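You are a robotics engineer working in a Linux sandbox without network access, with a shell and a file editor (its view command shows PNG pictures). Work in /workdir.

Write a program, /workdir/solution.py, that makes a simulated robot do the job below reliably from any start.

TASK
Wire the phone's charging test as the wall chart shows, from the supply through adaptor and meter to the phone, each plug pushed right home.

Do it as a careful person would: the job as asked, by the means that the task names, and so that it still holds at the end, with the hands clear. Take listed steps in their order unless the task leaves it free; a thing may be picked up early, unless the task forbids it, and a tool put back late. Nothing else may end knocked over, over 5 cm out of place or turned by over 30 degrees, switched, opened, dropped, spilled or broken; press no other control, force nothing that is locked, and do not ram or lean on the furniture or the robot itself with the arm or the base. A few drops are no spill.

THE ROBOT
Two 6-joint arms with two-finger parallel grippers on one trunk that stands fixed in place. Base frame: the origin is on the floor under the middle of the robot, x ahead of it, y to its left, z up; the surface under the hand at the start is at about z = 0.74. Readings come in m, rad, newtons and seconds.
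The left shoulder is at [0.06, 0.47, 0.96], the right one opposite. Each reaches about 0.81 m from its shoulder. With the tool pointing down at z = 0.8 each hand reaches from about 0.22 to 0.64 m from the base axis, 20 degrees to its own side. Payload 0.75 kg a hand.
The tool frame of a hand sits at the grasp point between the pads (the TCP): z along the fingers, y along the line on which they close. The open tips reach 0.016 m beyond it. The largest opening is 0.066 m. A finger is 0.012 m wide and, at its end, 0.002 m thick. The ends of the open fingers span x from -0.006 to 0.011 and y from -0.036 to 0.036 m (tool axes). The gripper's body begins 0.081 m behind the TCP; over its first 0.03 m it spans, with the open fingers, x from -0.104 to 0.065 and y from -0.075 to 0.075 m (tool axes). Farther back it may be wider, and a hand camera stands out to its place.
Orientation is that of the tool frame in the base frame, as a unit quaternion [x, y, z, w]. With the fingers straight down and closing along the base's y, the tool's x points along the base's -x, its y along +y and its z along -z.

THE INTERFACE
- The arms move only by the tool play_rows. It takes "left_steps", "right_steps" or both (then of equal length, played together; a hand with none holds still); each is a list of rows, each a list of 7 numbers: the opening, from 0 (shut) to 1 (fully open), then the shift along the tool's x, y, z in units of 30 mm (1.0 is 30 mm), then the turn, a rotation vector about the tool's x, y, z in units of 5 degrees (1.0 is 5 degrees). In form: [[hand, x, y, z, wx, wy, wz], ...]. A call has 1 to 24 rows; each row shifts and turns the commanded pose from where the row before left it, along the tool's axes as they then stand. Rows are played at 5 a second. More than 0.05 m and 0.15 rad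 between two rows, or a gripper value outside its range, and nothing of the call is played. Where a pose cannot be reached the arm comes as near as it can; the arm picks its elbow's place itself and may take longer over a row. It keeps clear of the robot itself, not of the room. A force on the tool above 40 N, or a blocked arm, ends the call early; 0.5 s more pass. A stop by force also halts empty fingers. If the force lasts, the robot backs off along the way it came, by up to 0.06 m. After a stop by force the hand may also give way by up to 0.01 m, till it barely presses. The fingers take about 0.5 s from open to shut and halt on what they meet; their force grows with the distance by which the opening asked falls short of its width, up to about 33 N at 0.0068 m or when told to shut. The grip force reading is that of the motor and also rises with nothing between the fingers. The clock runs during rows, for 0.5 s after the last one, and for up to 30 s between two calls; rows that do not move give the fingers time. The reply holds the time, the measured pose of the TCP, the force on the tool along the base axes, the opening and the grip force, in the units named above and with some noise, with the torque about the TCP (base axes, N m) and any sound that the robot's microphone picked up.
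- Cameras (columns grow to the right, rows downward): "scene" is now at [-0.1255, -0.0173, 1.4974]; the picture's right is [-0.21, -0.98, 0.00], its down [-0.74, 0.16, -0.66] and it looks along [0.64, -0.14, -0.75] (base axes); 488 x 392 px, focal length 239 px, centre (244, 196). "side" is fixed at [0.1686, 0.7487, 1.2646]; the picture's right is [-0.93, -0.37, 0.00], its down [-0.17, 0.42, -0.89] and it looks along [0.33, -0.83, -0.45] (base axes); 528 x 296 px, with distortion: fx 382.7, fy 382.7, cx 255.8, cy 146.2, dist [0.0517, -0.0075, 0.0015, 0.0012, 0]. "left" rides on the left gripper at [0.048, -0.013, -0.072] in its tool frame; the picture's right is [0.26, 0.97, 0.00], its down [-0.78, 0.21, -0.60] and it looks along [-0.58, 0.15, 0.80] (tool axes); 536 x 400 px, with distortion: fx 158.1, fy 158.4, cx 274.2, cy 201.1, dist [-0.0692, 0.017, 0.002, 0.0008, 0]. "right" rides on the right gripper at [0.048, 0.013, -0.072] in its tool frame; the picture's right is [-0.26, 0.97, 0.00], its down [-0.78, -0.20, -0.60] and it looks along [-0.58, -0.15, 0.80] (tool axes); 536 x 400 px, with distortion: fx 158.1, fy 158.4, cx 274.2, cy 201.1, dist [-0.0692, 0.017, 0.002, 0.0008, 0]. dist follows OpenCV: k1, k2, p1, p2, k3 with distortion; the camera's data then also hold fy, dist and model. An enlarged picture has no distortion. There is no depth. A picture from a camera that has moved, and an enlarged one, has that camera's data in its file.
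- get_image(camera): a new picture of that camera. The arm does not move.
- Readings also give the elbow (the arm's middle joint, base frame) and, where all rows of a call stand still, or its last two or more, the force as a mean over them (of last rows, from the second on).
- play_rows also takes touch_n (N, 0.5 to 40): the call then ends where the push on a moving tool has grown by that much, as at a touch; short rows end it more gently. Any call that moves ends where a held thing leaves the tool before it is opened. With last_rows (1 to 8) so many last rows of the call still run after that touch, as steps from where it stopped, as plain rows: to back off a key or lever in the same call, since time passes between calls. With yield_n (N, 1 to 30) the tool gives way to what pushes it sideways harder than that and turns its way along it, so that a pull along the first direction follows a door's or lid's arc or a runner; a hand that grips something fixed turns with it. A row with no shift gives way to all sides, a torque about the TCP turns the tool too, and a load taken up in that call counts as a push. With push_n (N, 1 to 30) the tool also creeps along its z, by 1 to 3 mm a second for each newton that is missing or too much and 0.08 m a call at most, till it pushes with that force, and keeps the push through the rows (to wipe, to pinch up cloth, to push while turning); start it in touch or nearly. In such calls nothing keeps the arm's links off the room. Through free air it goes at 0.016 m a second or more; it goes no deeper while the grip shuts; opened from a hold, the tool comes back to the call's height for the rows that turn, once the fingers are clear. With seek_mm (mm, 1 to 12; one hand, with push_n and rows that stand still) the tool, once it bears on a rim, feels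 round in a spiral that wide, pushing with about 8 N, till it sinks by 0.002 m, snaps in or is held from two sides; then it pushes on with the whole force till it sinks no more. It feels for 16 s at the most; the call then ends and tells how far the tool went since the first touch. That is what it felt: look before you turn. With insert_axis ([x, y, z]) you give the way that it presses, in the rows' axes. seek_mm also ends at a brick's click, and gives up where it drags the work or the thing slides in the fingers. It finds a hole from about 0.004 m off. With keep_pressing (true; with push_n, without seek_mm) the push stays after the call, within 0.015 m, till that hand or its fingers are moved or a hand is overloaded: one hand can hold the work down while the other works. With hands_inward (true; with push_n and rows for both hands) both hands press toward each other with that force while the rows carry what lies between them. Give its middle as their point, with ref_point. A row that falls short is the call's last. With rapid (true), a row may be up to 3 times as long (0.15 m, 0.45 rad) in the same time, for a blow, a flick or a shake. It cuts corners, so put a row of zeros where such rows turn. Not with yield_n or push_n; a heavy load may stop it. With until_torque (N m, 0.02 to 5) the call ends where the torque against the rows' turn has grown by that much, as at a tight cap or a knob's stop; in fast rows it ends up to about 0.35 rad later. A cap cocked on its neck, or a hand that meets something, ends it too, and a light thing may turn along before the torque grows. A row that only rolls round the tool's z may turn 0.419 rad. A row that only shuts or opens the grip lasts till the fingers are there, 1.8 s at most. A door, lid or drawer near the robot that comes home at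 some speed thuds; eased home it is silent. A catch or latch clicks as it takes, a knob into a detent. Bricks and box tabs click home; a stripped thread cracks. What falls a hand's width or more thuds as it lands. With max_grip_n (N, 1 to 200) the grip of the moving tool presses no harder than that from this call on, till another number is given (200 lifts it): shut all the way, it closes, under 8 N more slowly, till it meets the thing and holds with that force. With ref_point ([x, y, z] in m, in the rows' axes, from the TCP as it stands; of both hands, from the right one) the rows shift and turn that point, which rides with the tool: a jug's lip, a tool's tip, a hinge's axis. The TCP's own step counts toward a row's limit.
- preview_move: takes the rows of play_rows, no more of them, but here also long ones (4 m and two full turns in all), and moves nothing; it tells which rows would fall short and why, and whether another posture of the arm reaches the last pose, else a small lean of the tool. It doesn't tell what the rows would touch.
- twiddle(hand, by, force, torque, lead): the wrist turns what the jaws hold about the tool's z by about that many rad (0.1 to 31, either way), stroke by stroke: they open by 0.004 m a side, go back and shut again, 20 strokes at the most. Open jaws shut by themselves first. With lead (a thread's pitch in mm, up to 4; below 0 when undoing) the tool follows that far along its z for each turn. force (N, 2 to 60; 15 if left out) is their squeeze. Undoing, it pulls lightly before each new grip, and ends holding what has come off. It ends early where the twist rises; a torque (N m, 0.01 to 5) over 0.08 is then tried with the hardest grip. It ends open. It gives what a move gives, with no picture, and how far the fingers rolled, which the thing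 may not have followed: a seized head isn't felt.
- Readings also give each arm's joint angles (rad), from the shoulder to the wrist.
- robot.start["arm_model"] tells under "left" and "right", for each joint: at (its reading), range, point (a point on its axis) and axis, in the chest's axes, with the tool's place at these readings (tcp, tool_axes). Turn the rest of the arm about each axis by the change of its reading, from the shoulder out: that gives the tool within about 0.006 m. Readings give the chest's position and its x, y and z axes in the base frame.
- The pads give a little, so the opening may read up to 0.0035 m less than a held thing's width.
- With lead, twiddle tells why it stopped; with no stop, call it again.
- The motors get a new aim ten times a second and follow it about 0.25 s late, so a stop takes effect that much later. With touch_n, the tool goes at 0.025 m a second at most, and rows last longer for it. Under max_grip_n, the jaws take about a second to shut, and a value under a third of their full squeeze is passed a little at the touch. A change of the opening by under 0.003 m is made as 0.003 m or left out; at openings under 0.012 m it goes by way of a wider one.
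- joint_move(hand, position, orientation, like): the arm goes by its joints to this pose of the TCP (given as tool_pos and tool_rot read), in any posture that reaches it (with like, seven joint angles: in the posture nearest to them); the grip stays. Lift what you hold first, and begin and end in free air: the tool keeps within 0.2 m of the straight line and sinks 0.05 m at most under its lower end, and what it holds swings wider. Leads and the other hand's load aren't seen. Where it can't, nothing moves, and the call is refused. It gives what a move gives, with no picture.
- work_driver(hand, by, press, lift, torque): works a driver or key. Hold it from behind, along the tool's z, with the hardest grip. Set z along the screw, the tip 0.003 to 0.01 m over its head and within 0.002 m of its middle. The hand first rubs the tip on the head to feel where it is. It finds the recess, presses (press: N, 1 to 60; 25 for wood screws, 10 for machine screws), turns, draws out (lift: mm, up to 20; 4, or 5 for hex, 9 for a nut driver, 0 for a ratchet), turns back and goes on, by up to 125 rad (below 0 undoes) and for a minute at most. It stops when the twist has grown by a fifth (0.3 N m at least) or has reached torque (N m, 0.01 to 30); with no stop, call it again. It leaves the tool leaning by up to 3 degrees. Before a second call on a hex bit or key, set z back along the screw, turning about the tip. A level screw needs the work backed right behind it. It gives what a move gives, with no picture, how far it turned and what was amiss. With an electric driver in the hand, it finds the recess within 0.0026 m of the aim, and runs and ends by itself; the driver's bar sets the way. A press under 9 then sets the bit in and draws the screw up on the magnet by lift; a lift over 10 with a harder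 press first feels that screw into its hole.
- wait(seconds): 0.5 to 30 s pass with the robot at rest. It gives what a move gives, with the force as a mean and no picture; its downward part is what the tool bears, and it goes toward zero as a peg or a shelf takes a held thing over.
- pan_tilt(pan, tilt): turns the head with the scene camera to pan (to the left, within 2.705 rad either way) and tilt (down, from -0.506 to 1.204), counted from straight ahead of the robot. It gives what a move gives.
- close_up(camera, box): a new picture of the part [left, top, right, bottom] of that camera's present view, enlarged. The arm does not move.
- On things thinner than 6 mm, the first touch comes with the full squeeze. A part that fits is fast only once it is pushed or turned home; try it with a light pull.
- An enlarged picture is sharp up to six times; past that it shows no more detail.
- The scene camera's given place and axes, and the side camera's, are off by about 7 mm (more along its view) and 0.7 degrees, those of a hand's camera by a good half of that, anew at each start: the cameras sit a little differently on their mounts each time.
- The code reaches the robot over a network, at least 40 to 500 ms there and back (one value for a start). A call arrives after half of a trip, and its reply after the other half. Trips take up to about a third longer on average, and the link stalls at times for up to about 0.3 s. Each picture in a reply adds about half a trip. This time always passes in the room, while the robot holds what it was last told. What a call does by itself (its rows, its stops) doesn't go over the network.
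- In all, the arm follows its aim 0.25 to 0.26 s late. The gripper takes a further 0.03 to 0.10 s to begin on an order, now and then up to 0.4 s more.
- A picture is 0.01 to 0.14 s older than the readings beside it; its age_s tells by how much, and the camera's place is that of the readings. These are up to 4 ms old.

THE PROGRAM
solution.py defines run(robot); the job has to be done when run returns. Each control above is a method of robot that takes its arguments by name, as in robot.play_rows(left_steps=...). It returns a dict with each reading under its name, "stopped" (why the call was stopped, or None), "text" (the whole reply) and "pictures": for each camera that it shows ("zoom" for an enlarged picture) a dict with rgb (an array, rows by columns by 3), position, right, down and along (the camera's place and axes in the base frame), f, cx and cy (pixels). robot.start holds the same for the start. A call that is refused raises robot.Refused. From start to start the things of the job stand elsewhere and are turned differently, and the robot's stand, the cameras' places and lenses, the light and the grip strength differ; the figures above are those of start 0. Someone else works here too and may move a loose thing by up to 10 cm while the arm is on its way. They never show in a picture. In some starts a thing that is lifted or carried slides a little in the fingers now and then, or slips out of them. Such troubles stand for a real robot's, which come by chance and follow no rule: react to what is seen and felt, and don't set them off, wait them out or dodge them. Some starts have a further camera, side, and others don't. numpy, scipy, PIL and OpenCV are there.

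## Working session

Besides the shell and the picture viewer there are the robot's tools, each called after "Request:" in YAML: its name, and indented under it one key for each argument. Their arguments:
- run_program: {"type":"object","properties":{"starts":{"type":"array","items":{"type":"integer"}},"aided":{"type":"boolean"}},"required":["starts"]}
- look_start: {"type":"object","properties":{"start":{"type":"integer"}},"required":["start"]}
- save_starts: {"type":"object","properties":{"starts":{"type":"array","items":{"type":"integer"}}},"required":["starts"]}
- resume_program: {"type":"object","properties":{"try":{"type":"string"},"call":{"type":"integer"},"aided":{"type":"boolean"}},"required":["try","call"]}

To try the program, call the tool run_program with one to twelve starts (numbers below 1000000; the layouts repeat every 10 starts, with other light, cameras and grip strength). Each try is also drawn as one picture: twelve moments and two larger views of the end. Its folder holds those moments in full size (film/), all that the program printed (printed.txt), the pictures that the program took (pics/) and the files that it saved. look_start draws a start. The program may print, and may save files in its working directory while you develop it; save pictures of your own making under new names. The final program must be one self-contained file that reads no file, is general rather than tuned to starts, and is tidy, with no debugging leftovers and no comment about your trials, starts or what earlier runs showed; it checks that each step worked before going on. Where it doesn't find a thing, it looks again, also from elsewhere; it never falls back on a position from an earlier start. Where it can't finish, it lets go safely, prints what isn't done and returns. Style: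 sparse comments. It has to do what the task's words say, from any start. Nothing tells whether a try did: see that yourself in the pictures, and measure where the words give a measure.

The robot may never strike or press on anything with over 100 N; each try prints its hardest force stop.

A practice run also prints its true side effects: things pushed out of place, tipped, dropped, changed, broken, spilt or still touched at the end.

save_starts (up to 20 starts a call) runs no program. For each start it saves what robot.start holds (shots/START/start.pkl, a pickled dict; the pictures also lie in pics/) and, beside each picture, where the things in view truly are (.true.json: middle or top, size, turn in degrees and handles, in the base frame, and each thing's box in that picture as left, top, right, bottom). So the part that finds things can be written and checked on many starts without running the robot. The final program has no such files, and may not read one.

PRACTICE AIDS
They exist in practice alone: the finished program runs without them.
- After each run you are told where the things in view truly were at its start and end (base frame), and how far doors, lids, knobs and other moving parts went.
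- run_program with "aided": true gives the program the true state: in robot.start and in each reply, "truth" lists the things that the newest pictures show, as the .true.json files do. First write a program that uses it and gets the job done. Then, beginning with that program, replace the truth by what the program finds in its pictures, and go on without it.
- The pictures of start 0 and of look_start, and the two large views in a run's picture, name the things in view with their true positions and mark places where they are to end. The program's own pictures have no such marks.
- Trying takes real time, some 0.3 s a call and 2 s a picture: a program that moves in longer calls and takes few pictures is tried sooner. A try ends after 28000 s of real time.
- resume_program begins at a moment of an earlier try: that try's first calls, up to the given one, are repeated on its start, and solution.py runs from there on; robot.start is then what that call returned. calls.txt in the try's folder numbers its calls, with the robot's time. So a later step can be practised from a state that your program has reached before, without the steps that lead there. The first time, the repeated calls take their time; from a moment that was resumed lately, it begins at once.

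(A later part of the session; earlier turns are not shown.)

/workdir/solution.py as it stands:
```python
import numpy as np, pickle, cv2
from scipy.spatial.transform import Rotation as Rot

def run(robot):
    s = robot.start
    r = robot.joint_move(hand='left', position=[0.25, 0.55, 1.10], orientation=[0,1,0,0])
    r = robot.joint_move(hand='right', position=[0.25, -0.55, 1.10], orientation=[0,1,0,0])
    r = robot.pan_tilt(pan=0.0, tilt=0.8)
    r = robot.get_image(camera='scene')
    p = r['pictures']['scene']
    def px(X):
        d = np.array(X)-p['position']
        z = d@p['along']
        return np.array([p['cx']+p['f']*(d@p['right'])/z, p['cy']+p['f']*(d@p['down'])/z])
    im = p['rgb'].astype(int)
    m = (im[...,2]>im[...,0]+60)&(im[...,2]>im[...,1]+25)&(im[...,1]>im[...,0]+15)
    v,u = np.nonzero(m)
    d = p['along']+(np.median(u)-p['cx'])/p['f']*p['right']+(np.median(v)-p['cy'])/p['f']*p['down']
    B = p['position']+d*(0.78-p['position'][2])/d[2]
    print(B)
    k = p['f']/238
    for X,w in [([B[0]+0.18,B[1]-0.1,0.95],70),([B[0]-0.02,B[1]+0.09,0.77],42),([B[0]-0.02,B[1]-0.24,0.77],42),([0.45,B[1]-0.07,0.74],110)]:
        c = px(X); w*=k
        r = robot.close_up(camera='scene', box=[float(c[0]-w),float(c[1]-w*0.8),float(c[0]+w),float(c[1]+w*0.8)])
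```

View /workdir/pics/b0.png

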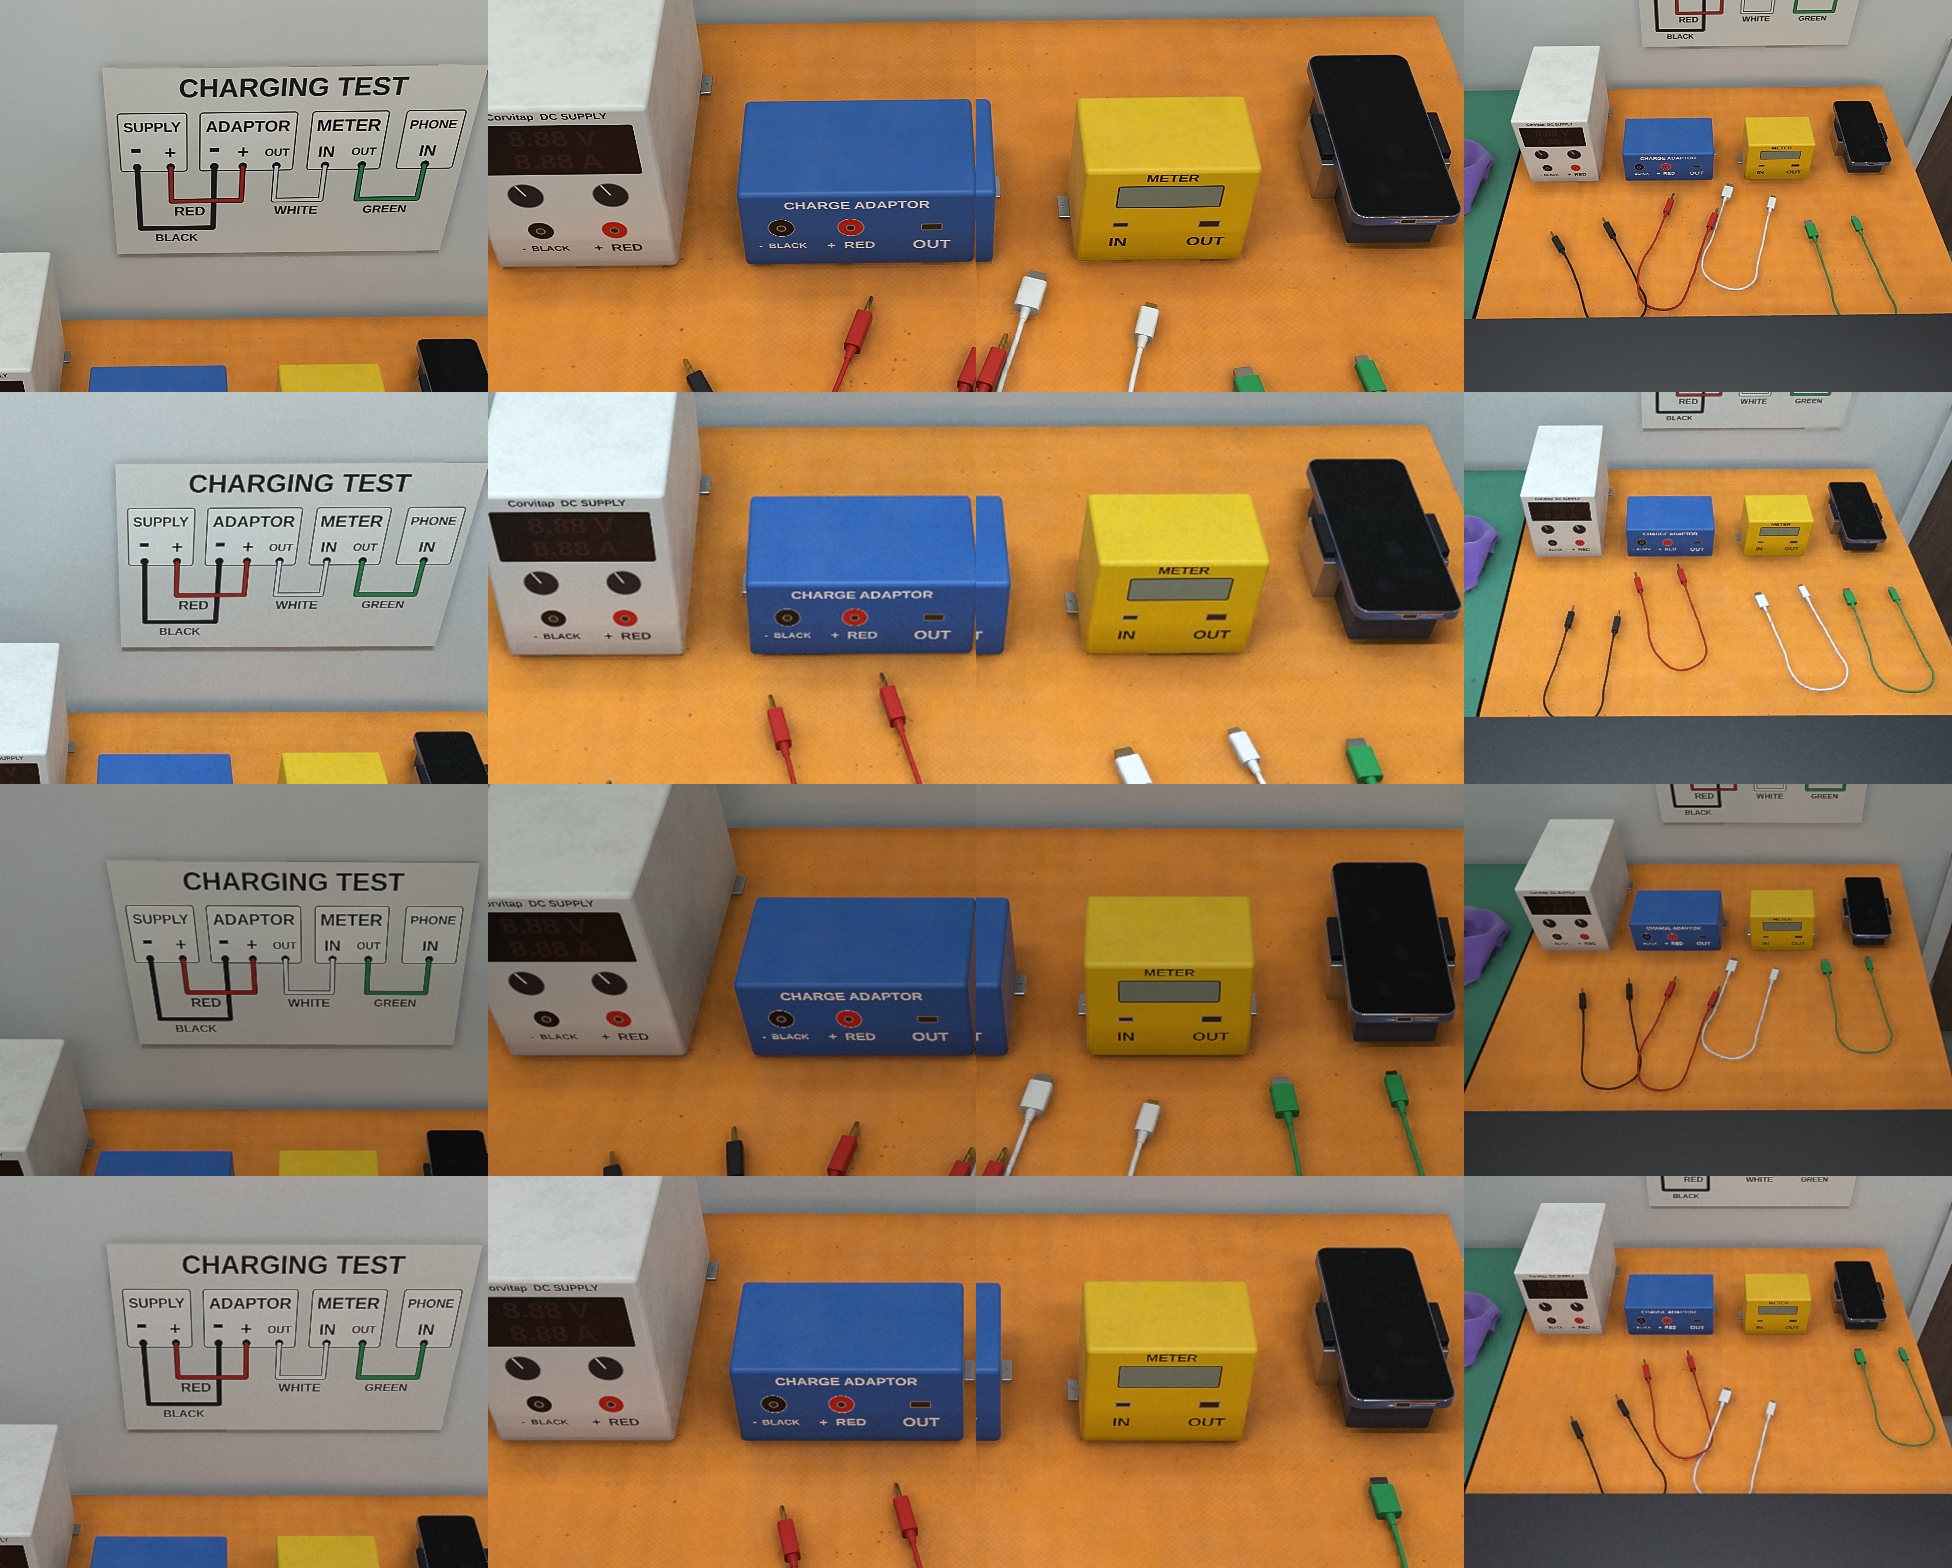

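View /workdir/pics/b1.png

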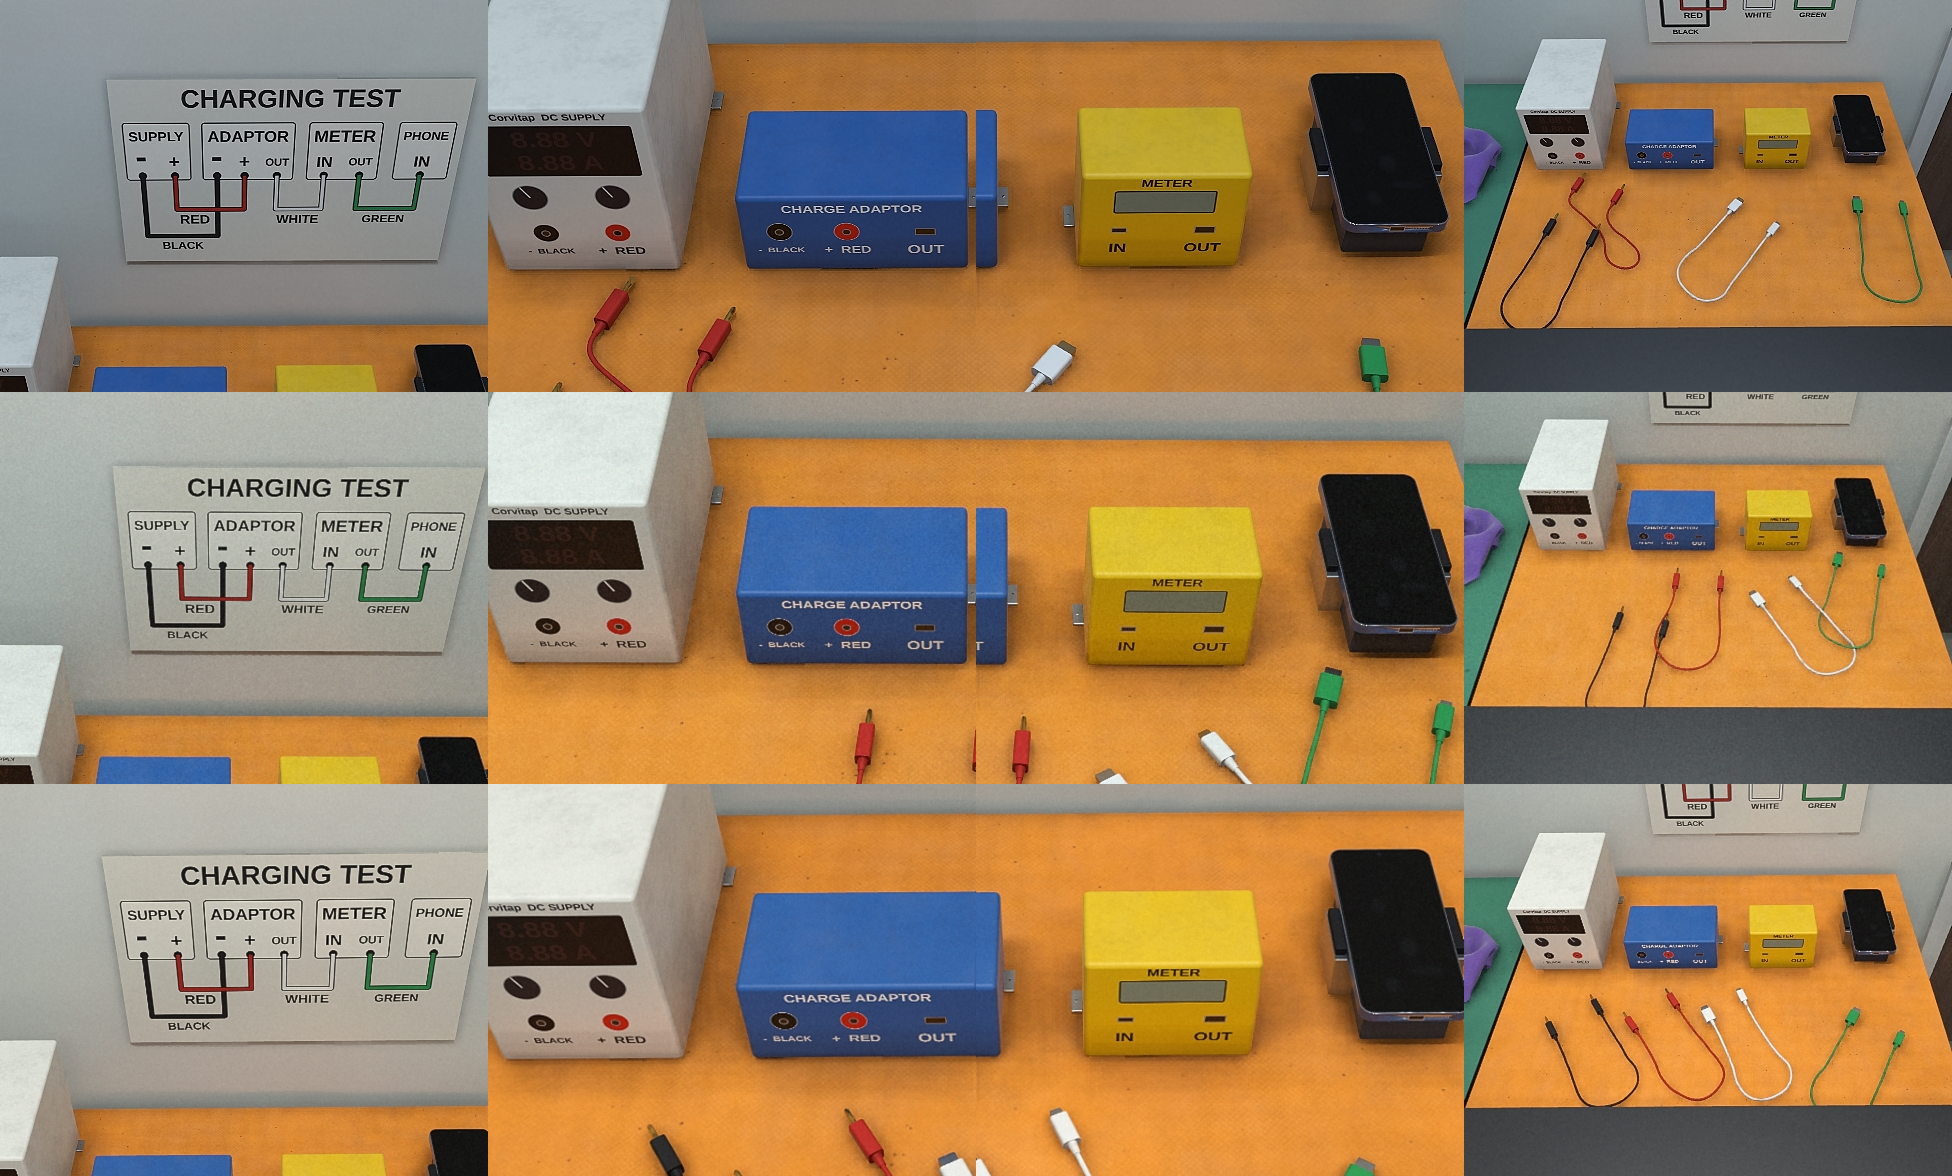

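View /workdir/pics/b2.png

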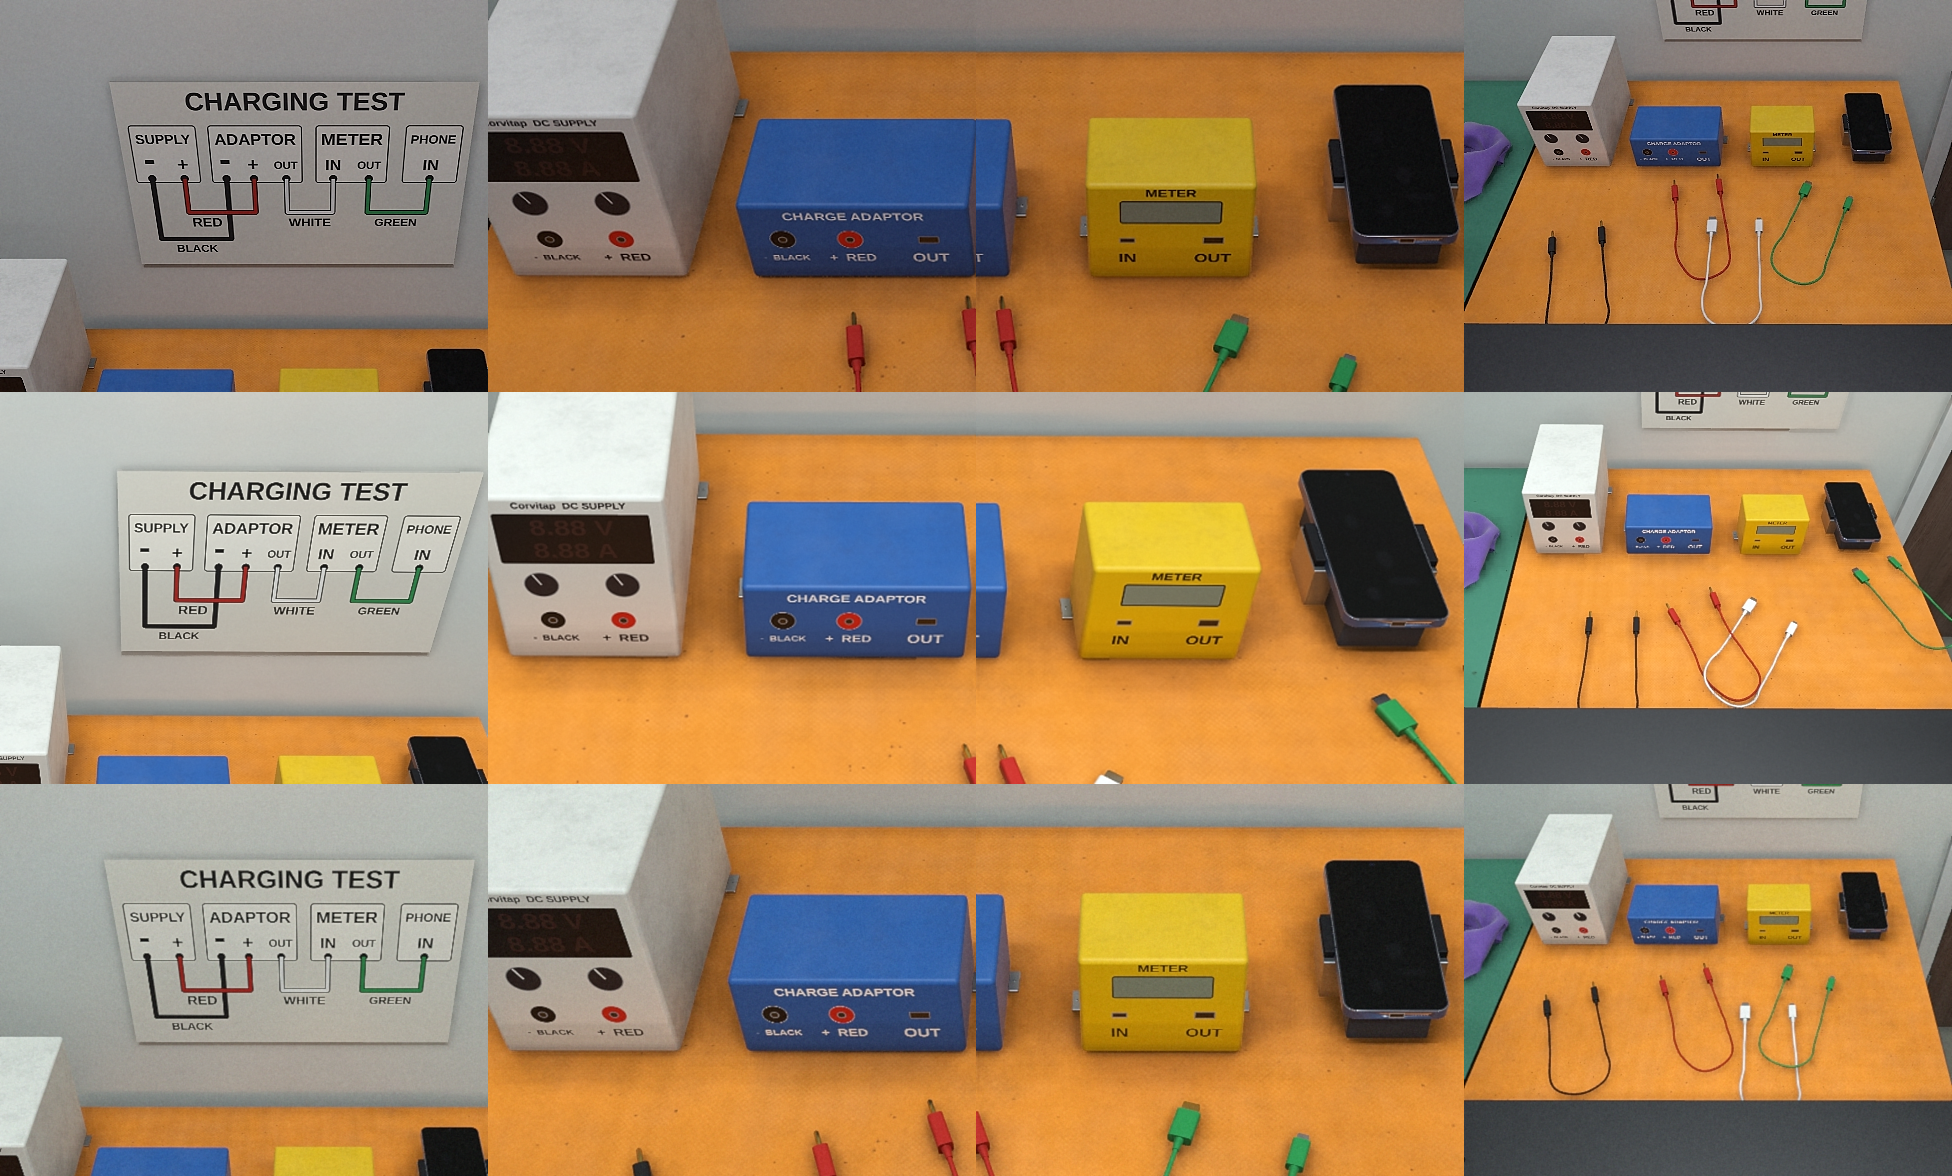

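```bash
mkdir -p /workdir/dev; cd /workdir; cat > dev/lib0.py <<'EOF'
import numpy as np, pickle, cv2, time
from scipy.spatial.transform import Rotation as Rot
np.set_printoptions(precision=4, suppress=True, linewidth=160)
DOWN = np.diag([-1.0, 1.0, -1.0])
def Rx(a): return Rot.from_euler('x', a, degrees=True).as_matrix()
def Ry(a): return Rot.from_euler('y', a, degrees=True).as_matrix()
def Rz(a): return Rot.from_euler('z', a, degrees=True).as_matrix()
def tool(pitch, yaw=0, roll=0): return Rz(yaw) @ Rx(roll) @ Ry(-pitch) @ DOWN
def ypr(R):
    a = Rot.from_matrix(R @ DOWN).as_euler('ZXY', degrees=True)
    return np.array([-a[2], a[0], a[1]])
class Bot:
    def __init__(s, robot):
        s.r = robot; s.last = robot.start; s.log = [('start', {}, s.strip(robot.start))]
        s.cmd = {h: s.pose(h) for h in ('left', 'right')}
        s.open = {h: min(1.0, s.last[h + '_opening'] / 0.066) for h in ('left', 'right')}
    def strip(s, r): return r
    def call(s, name, **kw):
        r = getattr(s.r, name)(**kw)
        s.log.append((name, kw, r))
        if 'left_tool_pos' in r: s.last = r
        return r
    def save(s): pickle.dump(s.log, open('log.pkl', 'wb'))
    def pose(s, h):
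        return np.array(s.last[h + '_tool_pos']), Rot.from_quat(s.last[h + '_tool_rot']).as_matrix()
    def show(s, h, tag=''):
        p, R = s.pose(h); c, C = s.cmd[h]
        print(len(s.log) - 1, tag, 't', s.last['clock'], 'p', p, 'err', np.round((p - c) * 1000, 1), 'pyr', np.round(ypr(R), 1), 'F', s.last[h + '_wrist_force'], 'op', s.last[h + '_opening'], s.last[h + '_gripper_force'], s.last['stopped'])
        extra = [l for l in s.last['text'].split('\n') if not l.startswith(('left_', 'right_', 'clock', 'chest', 'head'))]
        if extra: print('   ', extra)
    def jm(s, h, p, R, **kw):
        r = s.call('joint_move', hand=h, position=[float(x) for x in p], orientation=[float(x) for x in Rot.from_matrix(R).as_quat()], **kw)
        s.cmd[h] = (np.array(p, float), R); return r
    def rows(s, h, p, R, step=0.03, n=None):
        p0, R0 = s.cmd[h]; p = np.array(p, float)
        w = Rot.from_matrix(R0.T @ R).as_rotvec()
        n = n or int(max(1, np.ceil(np.linalg.norm(p - p0) / step), np.ceil(np.linalg.norm(w) / 0.12)))
        out = []
        for i in range(n):
            Ri = R0 @ Rot.from_rotvec(w * i / n).as_matrix()
            out.append([float(s.open[h])] + list(map(float, Ri.T @ (p - p0) / n / 0.03)) + list(map(float, np.degrees(w) / n / 5)))
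        return out
    def mv(s, h, p=None, R=None, op=None, step=0.03, n=None, still=0, **kw):
        if op is not None: s.open[h] = op
        p = s.cmd[h][0] if p is None else np.array(p, float); R = s.cmd[h][1] if R is None else R
        rows = s.rows(h, p, R, step, n) + [[float(s.open[h])] + [0.0] * 6] * still
        for i in range(0, len(rows), 24):
            r = s.call('play_rows', **{h + '_steps': rows[i:i + 24]}, **kw)
        s.cmd[h] = (p, R); return r
    def img(s, cam): return s.call('get_image', camera=cam)['pictures'][cam]
    def zoom(s, cam, c, w, asp=0.75):
        return s.call('close_up', camera=cam, box=[float(c[0] - w), float(c[1] - w * asp), float(c[0] + w), float(c[1] + w * asp)])['pictures']['zoom']
def px(p, X):
    d = np.array(X) - p['position']; z = d @ p['along']
    x, y = (d @ p['right']) / z, (d @ p['down']) / z
    if 'dist' in p:
        k1, k2, p1, p2, k3 = p['dist']; r2 = x * x + y * y; k = 1 + k1 * r2 + k2 * r2 ** 2 + k3 * r2 ** 3
        x, y = x * k + 2 * p1 * x * y + p2 * (r2 + 2 * x * x), y * k + p1 * (r2 + 2 * y * y) + 2 * p2 * x * y
    return np.stack([p['cx'] + p['f'] * x, p['cy'] + p.get('fy', p['f']) * y], -1)
def run(robot):
    b = Bot(robot)
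    try: main(b)
    finally: b.save()
EOF
cat > dev/e1.py <<'EOF'
def main(b):
    b.jm('left', [0.36, 0.15, 0.86], tool(30)); b.show('left')
    b.jm('right', [0.36, -0.10, 0.88], tool(45, 90)); b.show('right')
    p = b.img('right')
    b.zoom('right', px(p, [0.34,0.15,0.90]), 120)
    b.zoom('right', px(p, [0.36,0.15,0.87]), 45)
    p = b.img('left')
    b.zoom('left', [268,200], 100)
    b.mv('left', op=0.0, still=3); b.show('left')
    b.zoom('left', [268,200], 100)
    b.zoom('right', px(b.img('right'), [0.36,0.15,0.87]), 45)
    p = b.img('side')
    b.zoom('side', px(p, [0.33,0.15,0.90]), 90)
    b.mv('left', op=0.5, still=3); b.show('left')
    for d in ([0.02,0,0],[0.002,0,0],[-0.002,0,0],[-0.002,0,0],[-0.002,0,0],[0,0,0.001],[0,0,0.001],[0,0,0.001],[0,0,0.001],[0,0,0.001],[0,0,0.001],[0,0.001,0],[0,0.001,0],[0,0.001,0],[0,0.001,0],[0,-0.001,0],[0,-0.001,0],[0,-0.001,0],[0,-0.001,0],[0,-0.001,0]):
        b.mv('left', b.cmd['left'][0]+d); b.show('left', str(d))
EOF
cat dev/lib0.py dev/e1.py > solution.py
```

```text
(no output)
```

Request:
run_program:
  starts: [0]
  aided: true

```text
start 0: the program ran to its end; ended at 34 s after 34 calls; force stops 0; side effects: none; picture: runs/004_start0/film.png
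truly, at the start (base frame, m): black lead middle [0.261, 0.118, 0.744]; black test plug middle [0.349, 0.213, 0.745], turned -56.0 degrees; black test plug middle [0.375, 0.131, 0.745], turned -60.0 degrees; red lead middle [0.298, 0.026, 0.744]; red test plug middle [0.423, 0.025, 0.745], turned -107.0 degrees; red test plug middle [0.391, -0.05, 0.745], turned -112.0 degrees; white lead middle [0.33, -0.081, 0.742]; white wide plug middle [0.448, -0.078, 0.744], turned -108.0 degrees; white narrow plug middle [0.423, -0.153, 0.744], turned -108.0 degrees; green lead middle [0.263, -0.268, 0.742]; green wide plug middle [0.367, -0.212, 0.744], turned -82.0 degrees; green narrow plug middle [0.378, -0.292, 0.744], turned -82.0 degrees
truly, at the end (base frame, m): black lead middle [0.261, 0.118, 0.744]; black test plug middle [0.349, 0.213, 0.745], turned -56.0 degrees; black test plug middle [0.375, 0.131, 0.745], turned -60.0 degrees; red lead middle [0.298, 0.026, 0.744]; red test plug middle [0.423, 0.025, 0.745], turned -107.0 degrees; red test plug middle [0.391, -0.05, 0.745], turned -112.0 degrees; white lead middle [0.33, -0.081, 0.742]; white wide plug middle [0.448, -0.078, 0.744], turned -108.0 degrees; white narrow plug middle [0.423, -0.153, 0.744], turned -108.0 degrees; green lead middle [0.263, -0.268, 0.742]; green wide plug middle [0.367, -0.212, 0.744], turned -82.0 degrees; purple lens cloth middle [0.493, 0.44, 0.754], its own corners [[0.519, 0.474, 0.741], [0.48, 0.554, 0.741], [0.355, 0.45, 0.757], [0.473, 0.389, 0.741]], 44% lying open; pink polishing cloth middle [0.29, 0.506, 0.758], its own corners [[0.293, 0.425, 0.741], [0.229, 0.519, 0.741], [0.258, 0.617, 0.752], [0.335, 0.453, 0.741]], 38% lying open
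the tool's z of: [4.538, -1.571]"]
23 [0, 0, 0.001] t 22.7 p [0.3747 0.1531 0.8538] err [ -1.3   3.1 -10.2] pyr [29.1  0.1  1.2] F [2.3, -2.8, -3.5] op 0.0331 0.0 None
    ["left joints allow a turn about the tool's z of: [4.538, -1.571]"]
24 [0, 0, 0.001] t 23.7 p [0.3746 0.1532 0.8538] err [ -1.4   3.2 -11.2] pyr [29.1  0.1  1.2] F [2.5, -2.8, -3.7] op 0.0331 0.1 None
    ["left joints allow a turn about the tool's z of: [4.538, -1.571]"]
25 [0, 0, 0.001] t 24.8 p [0.3744 0.1535 0.8538] err [ -1.6   3.5 -12.2] pyr [29.   0.1  1.2] F [3.5, -3.1, -4.7] op 0.0331 0.0 None
    ["left joints allow a turn about the tool's z of: [4.538, -1.571]"]
26 [0, 0.001, 0] t 25.8 p [0.3742 0.1536 0.8538] err [ -1.8   2.6 -12.2] pyr [29.  -0.   1.3] F [4.9, -7.9, -5.4] op 0.0331 0.1 None
    ["left joints allow a turn about the tool's z of: [4.538, -1.571]"]
27 [0, 0.001, 0] t 27.0 p [0.3739 0.1536 0.8538] err [ -2.1   1.6 -12.2] pyr [29.  -0.   1.3] F [4.4, -7.7, -5.6] op 0.0331 0.0 None
    ["left joints allow a turn about the tool's z of: [4.538, -1.571]"]
28 [0, 0.001, 0] t 28.0 p [0.3738 0.1537 0.8539] err [ -2.2   0.7 -12.1] pyr [29.  -0.   1.3] F [5.5, -8.4, -4.5] op 0.0331 0.2 None
    ["left joints allow a turn about the tool's z of: [4.538, -1.571]"]
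29 [0, 0.001, 0] t 29.0 p [0.3725 0.1556 0.853 ] err [ -3.5   1.6 -13. ] pyr [28.9  0.   1.5] F [6.3, -9.2, -3.3] op 0.0331 0.0 None
    ["left joints allow a turn about the tool's z of: [4.538, -1.571]"]
30 [0, -0.001, 0] t 30.0 p [0.3725 0.1557 0.8531] err [ -3.5   2.7 -12.9] pyr [28.9  0.   1.5] F [4.2, -7.1, -4.1] op 0.0331 0.0 None
    ["left joints allow a turn about the tool's z of: [4.538, -1.571]"]
31 [0, -0.001, 0] t 31.0 p [0.3725 0.1557 0.8532] err [ -3.5   3.7 -12.8] pyr [28.9  0.   1.5] F [3.4, -4.8, -4.7] op 0.0331 0.0 None
    ["left joints allow a turn about the tool's z of: [4.538, -1.571]"]
32 [0, -0.001, 0] t 32.0 p [0.3725 0.1557 0.8534] err [ -3.5   4.7 -12.6] pyr [28.9  0.   1.5] F [1.3, -1.6, -3.7] op 0.0331 0.0 None
    ["left joints allow a turn about the tool's z of: [4.538, -1.571]"]
33 [0, -0.001, 0] t 33.0 p [0.3729 0.1556 0.8535] err [ -3.1   5.6 -12.5] pyr [28.9  0.   1.5] F [-1.2, 2.3, -3.4] op 0.0331 0.0 None
    ["left joints allow a turn about the tool's z of: [4.538, -1.571]"]
34 [0, -0.001, 0] t 34.1 p [0.3732 0.1551 0.8545] err [ -2.8   6.1 -11.5] pyr [29.   0.1  1.4] F [-0.8, 4.7, -3.9] op 0.0331 0.1 None
    ["left joints allow a turn about the tool's z of: [4.538, -1.571]"]
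```

```bash
cd /workdir; grep -v "joints allow" runs/004_start0/printed.txt | cut -c1-170; ls runs/004_start0 runs/004_start0/pics/*.png; cat > dev/mont.py <<'EOF'
import sys,cv2,numpy as np
def mont(files,out,cols=3,size=(536,400)):
    ims=[]
    for f in files:
        im=cv2.imread(f) if isinstance(f,str) else f
        k=min(size[0]/im.shape[1],size[1]/im.shape[0])
        im=cv2.resize(im,None,fx=k,fy=k,interpolation=cv2.INTER_AREA if k<1 else cv2.INTER_CUBIC)
        c=np.zeros((size[1],size[0],3),np.uint8); c[:im.shape[0],:im.shape[1]]=im[:size[1],:size[0]]
        if isinstance(f,str): cv2.putText(c,f.split('/')[-1][:-4],(3,14),0,0.5,(0,255,255),1)
        ims.append(c)
    while len(ims)%cols: ims.append(ims[0]*0)
    cv2.imwrite(out,np.vstack([np.hstack(ims[i:i+cols]) for i in range(0,len(ims),cols)]))
if __name__=='__main__':
    mont(sys.argv[3:],sys.argv[1],int(sys.argv[2]))
EOF
python3 dev/mont.py pics/a.png 3 $(ls runs/004_start0/pics/*.png | grep -v 000_ | grep -v "right.png" )  $(ls runs/004_start0/pics/*right.png | sed -n 2p)
```

```text
1  t 1.9 p [0.359  0.1532 0.8476] err [ -1.    3.2 -12.4] pyr [29.1  0.5  1.3] F [5.8, -8.4, -4.1] op 0.0661 0.0 None
2  t 4.8 p [ 0.3579 -0.0992  0.8777] err [-2.1  0.8 -2.3] pyr [44.5 90.6  0.3] F [1.7, 0.9, 4.4] op 0.0661 0.1 None
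8  t 9.2 p [0.358  0.1539 0.8479] err [ -2.    3.9 -12.1] pyr [29.   0.1  1.4] F [3.3, -3.4, -6.3] op 0.0 25.6 None
14  t 13.4 p [0.3577 0.1536 0.8484] err [ -2.3   3.6 -11.6] pyr [29.   0.   1.5] F [3.7, -6.1, -3.7] op 0.0331 0.0 None
15 [0.02, 0, 0] t 14.4 p [0.3764 0.1558 0.8545] err [-3.6  5.8 -5.5] pyr [29.3  0.1  1.2] F [-6.0, 6.3, 2.7] op 0.0331 0.0 None
16 [0.002, 0, 0] t 15.5 p [0.3774 0.1542 0.8546] err [-4.6  4.2 -5.4] pyr [29.3 -0.1  1. ] F [-6.0, 7.0, 1.9] op 0.0331 0.1 None
17 [-0.002, 0, 0] t 16.6 p [0.3779 0.1538 0.8546] err [-2.1  3.8 -5.4] pyr [29.3 -0.1  1. ] F [-1.3, 1.3, 0.9] op 0.0331 0.1 None
18 [-0.002, 0, 0] t 17.6 p [0.3776 0.1529 0.8547] err [-0.4  2.9 -5.3] pyr [29.4  0.1  0.8] F [1.3, 0.3, 2.0] op 0.0331 0.0 None
19 [-0.002, 0, 0] t 18.6 p [0.3765 0.1525 0.8546] err [ 0.5  2.5 -5.4] pyr [29.4  0.2  0.8] F [2.8, -4.1, 1.5] op 0.0331 0.0 None
20 [0, 0, 0.001] t 19.7 p [0.376  0.152  0.8542] err [ 0.   2.  -6.8] pyr [29.4  0.1  0.8] F [2.7, -3.5, 0.2] op 0.0331 0.0 None
21 [0, 0, 0.001] t 20.7 p [0.3757 0.1521 0.854 ] err [-0.3  2.1 -8. ] pyr [29.3  0.1  0.8] F [2.1, -2.7, -1.5] op 0.0331 0.1 None
22 [0, 0, 0.001] t 21.6 p [0.3754 0.1524 0.8541] err [-0.6  2.4 -8.9] pyr [29.3 -0.   0.8] F [2.9, -3.8, -2.7] op 0.0331 0.0 None
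23 [0, 0, 0.001] t 22.7 p [0.3747 0.1531 0.8538] err [ -1.3   3.1 -10.2] pyr [29.1  0.1  1.2] F [2.3, -2.8, -3.5] op 0.0331 0.0 None
24 [0, 0, 0.001] t 23.7 p [0.3746 0.1532 0.8538] err [ -1.4   3.2 -11.2] pyr [29.1  0.1  1.2] F [2.5, -2.8, -3.7] op 0.0331 0.1 None
25 [0, 0, 0.001] t 24.8 p [0.3744 0.1535 0.8538] err [ -1.6   3.5 -12.2] pyr [29.   0.1  1.2] F [3.5, -3.1, -4.7] op 0.0331 0.0 None
26 [0, 0.001, 0] t 25.8 p [0.3742 0.1536 0.8538] err [ -1.8   2.6 -12.2] pyr [29.  -0.   1.3] F [4.9, -7.9, -5.4] op 0.0331 0.1 None
27 [0, 0.001, 0] t 27.0 p [0.3739 0.1536 0.8538] err [ -2.1   1.6 -12.2] pyr [29.  -0.   1.3] F [4.4, -7.7, -5.6] op 0.0331 0.0 None
28 [0, 0.001, 0] t 28.0 p [0.3738 0.1537 0.8539] err [ -2.2   0.7 -12.1] pyr [29.  -0.   1.3] F [5.5, -8.4, -4.5] op 0.0331 0.2 None
29 [0, 0.001, 0] t 29.0 p [0.3725 0.1556 0.853 ] err [ -3.5   1.6 -13. ] pyr [28.9  0.   1.5] F [6.3, -9.2, -3.3] op 0.0331 0.0 None
30 [0, -0.001, 0] t 30.0 p [0.3725 0.1557 0.8531] err [ -3.5   2.7 -12.9] pyr [28.9  0.   1.5] F [4.2, -7.1, -4.1] op 0.0331 0.0 None
31 [0, -0.001, 0] t 31.0 p [0.3725 0.1557 0.8532] err [ -3.5   3.7 -12.8] pyr [28.9  0.   1.5] F [3.4, -4.8, -4.7] op 0.0331 0.0 None
32 [0, -0.001, 0] t 32.0 p [0.3725 0.1557 0.8534] err [ -3.5   4.7 -12.6] pyr [28.9  0.   1.5] F [1.3, -1.6, -3.7] op 0.0331 0.0 None
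33 [0, -0.001, 0] t 33.0 p [0.3729 0.1556 0.8535] err [ -3.1   5.6 -12.5] pyr [28.9  0.   1.5] F [-1.2, 2.3, -3.4] op 0.0331 0.0 None
34 [0, -0.001, 0] t 34.1 p [0.3732 0.1551 0.8545] err [ -2.8   6.1 -11.5] pyr [29.   0.1  1.4] F [-0.8, 4.7, -3.9] op 0.0331 0.1 None
runs/004_start0/pics/000_left.png
runs/004_start0/pics/000_right.png
runs/004_start0/pics/000_scene.png
runs/004_start0/pics/000_side.png
runs/004_start0/pics/003_right.png
runs/004_start0/pics/005_zoom.png
runs/004_start0/pics/006_zoom.png
runs/004_start0/pics/007_left.png
runs/004_start0/pics/008_zoom.png
runs/004_start0/pics/010_zoom.png
runs/004_start0/pics/011_right.png
runs/004_start0/pics/012_zoom.png
runs/004_start0/pics/014_side.png
runs/004_start0/pics/015_zoom.png

runs/004_start0:
calls.txt
film
film.png
log.pkl
pics
printed.txt
solution.py
```

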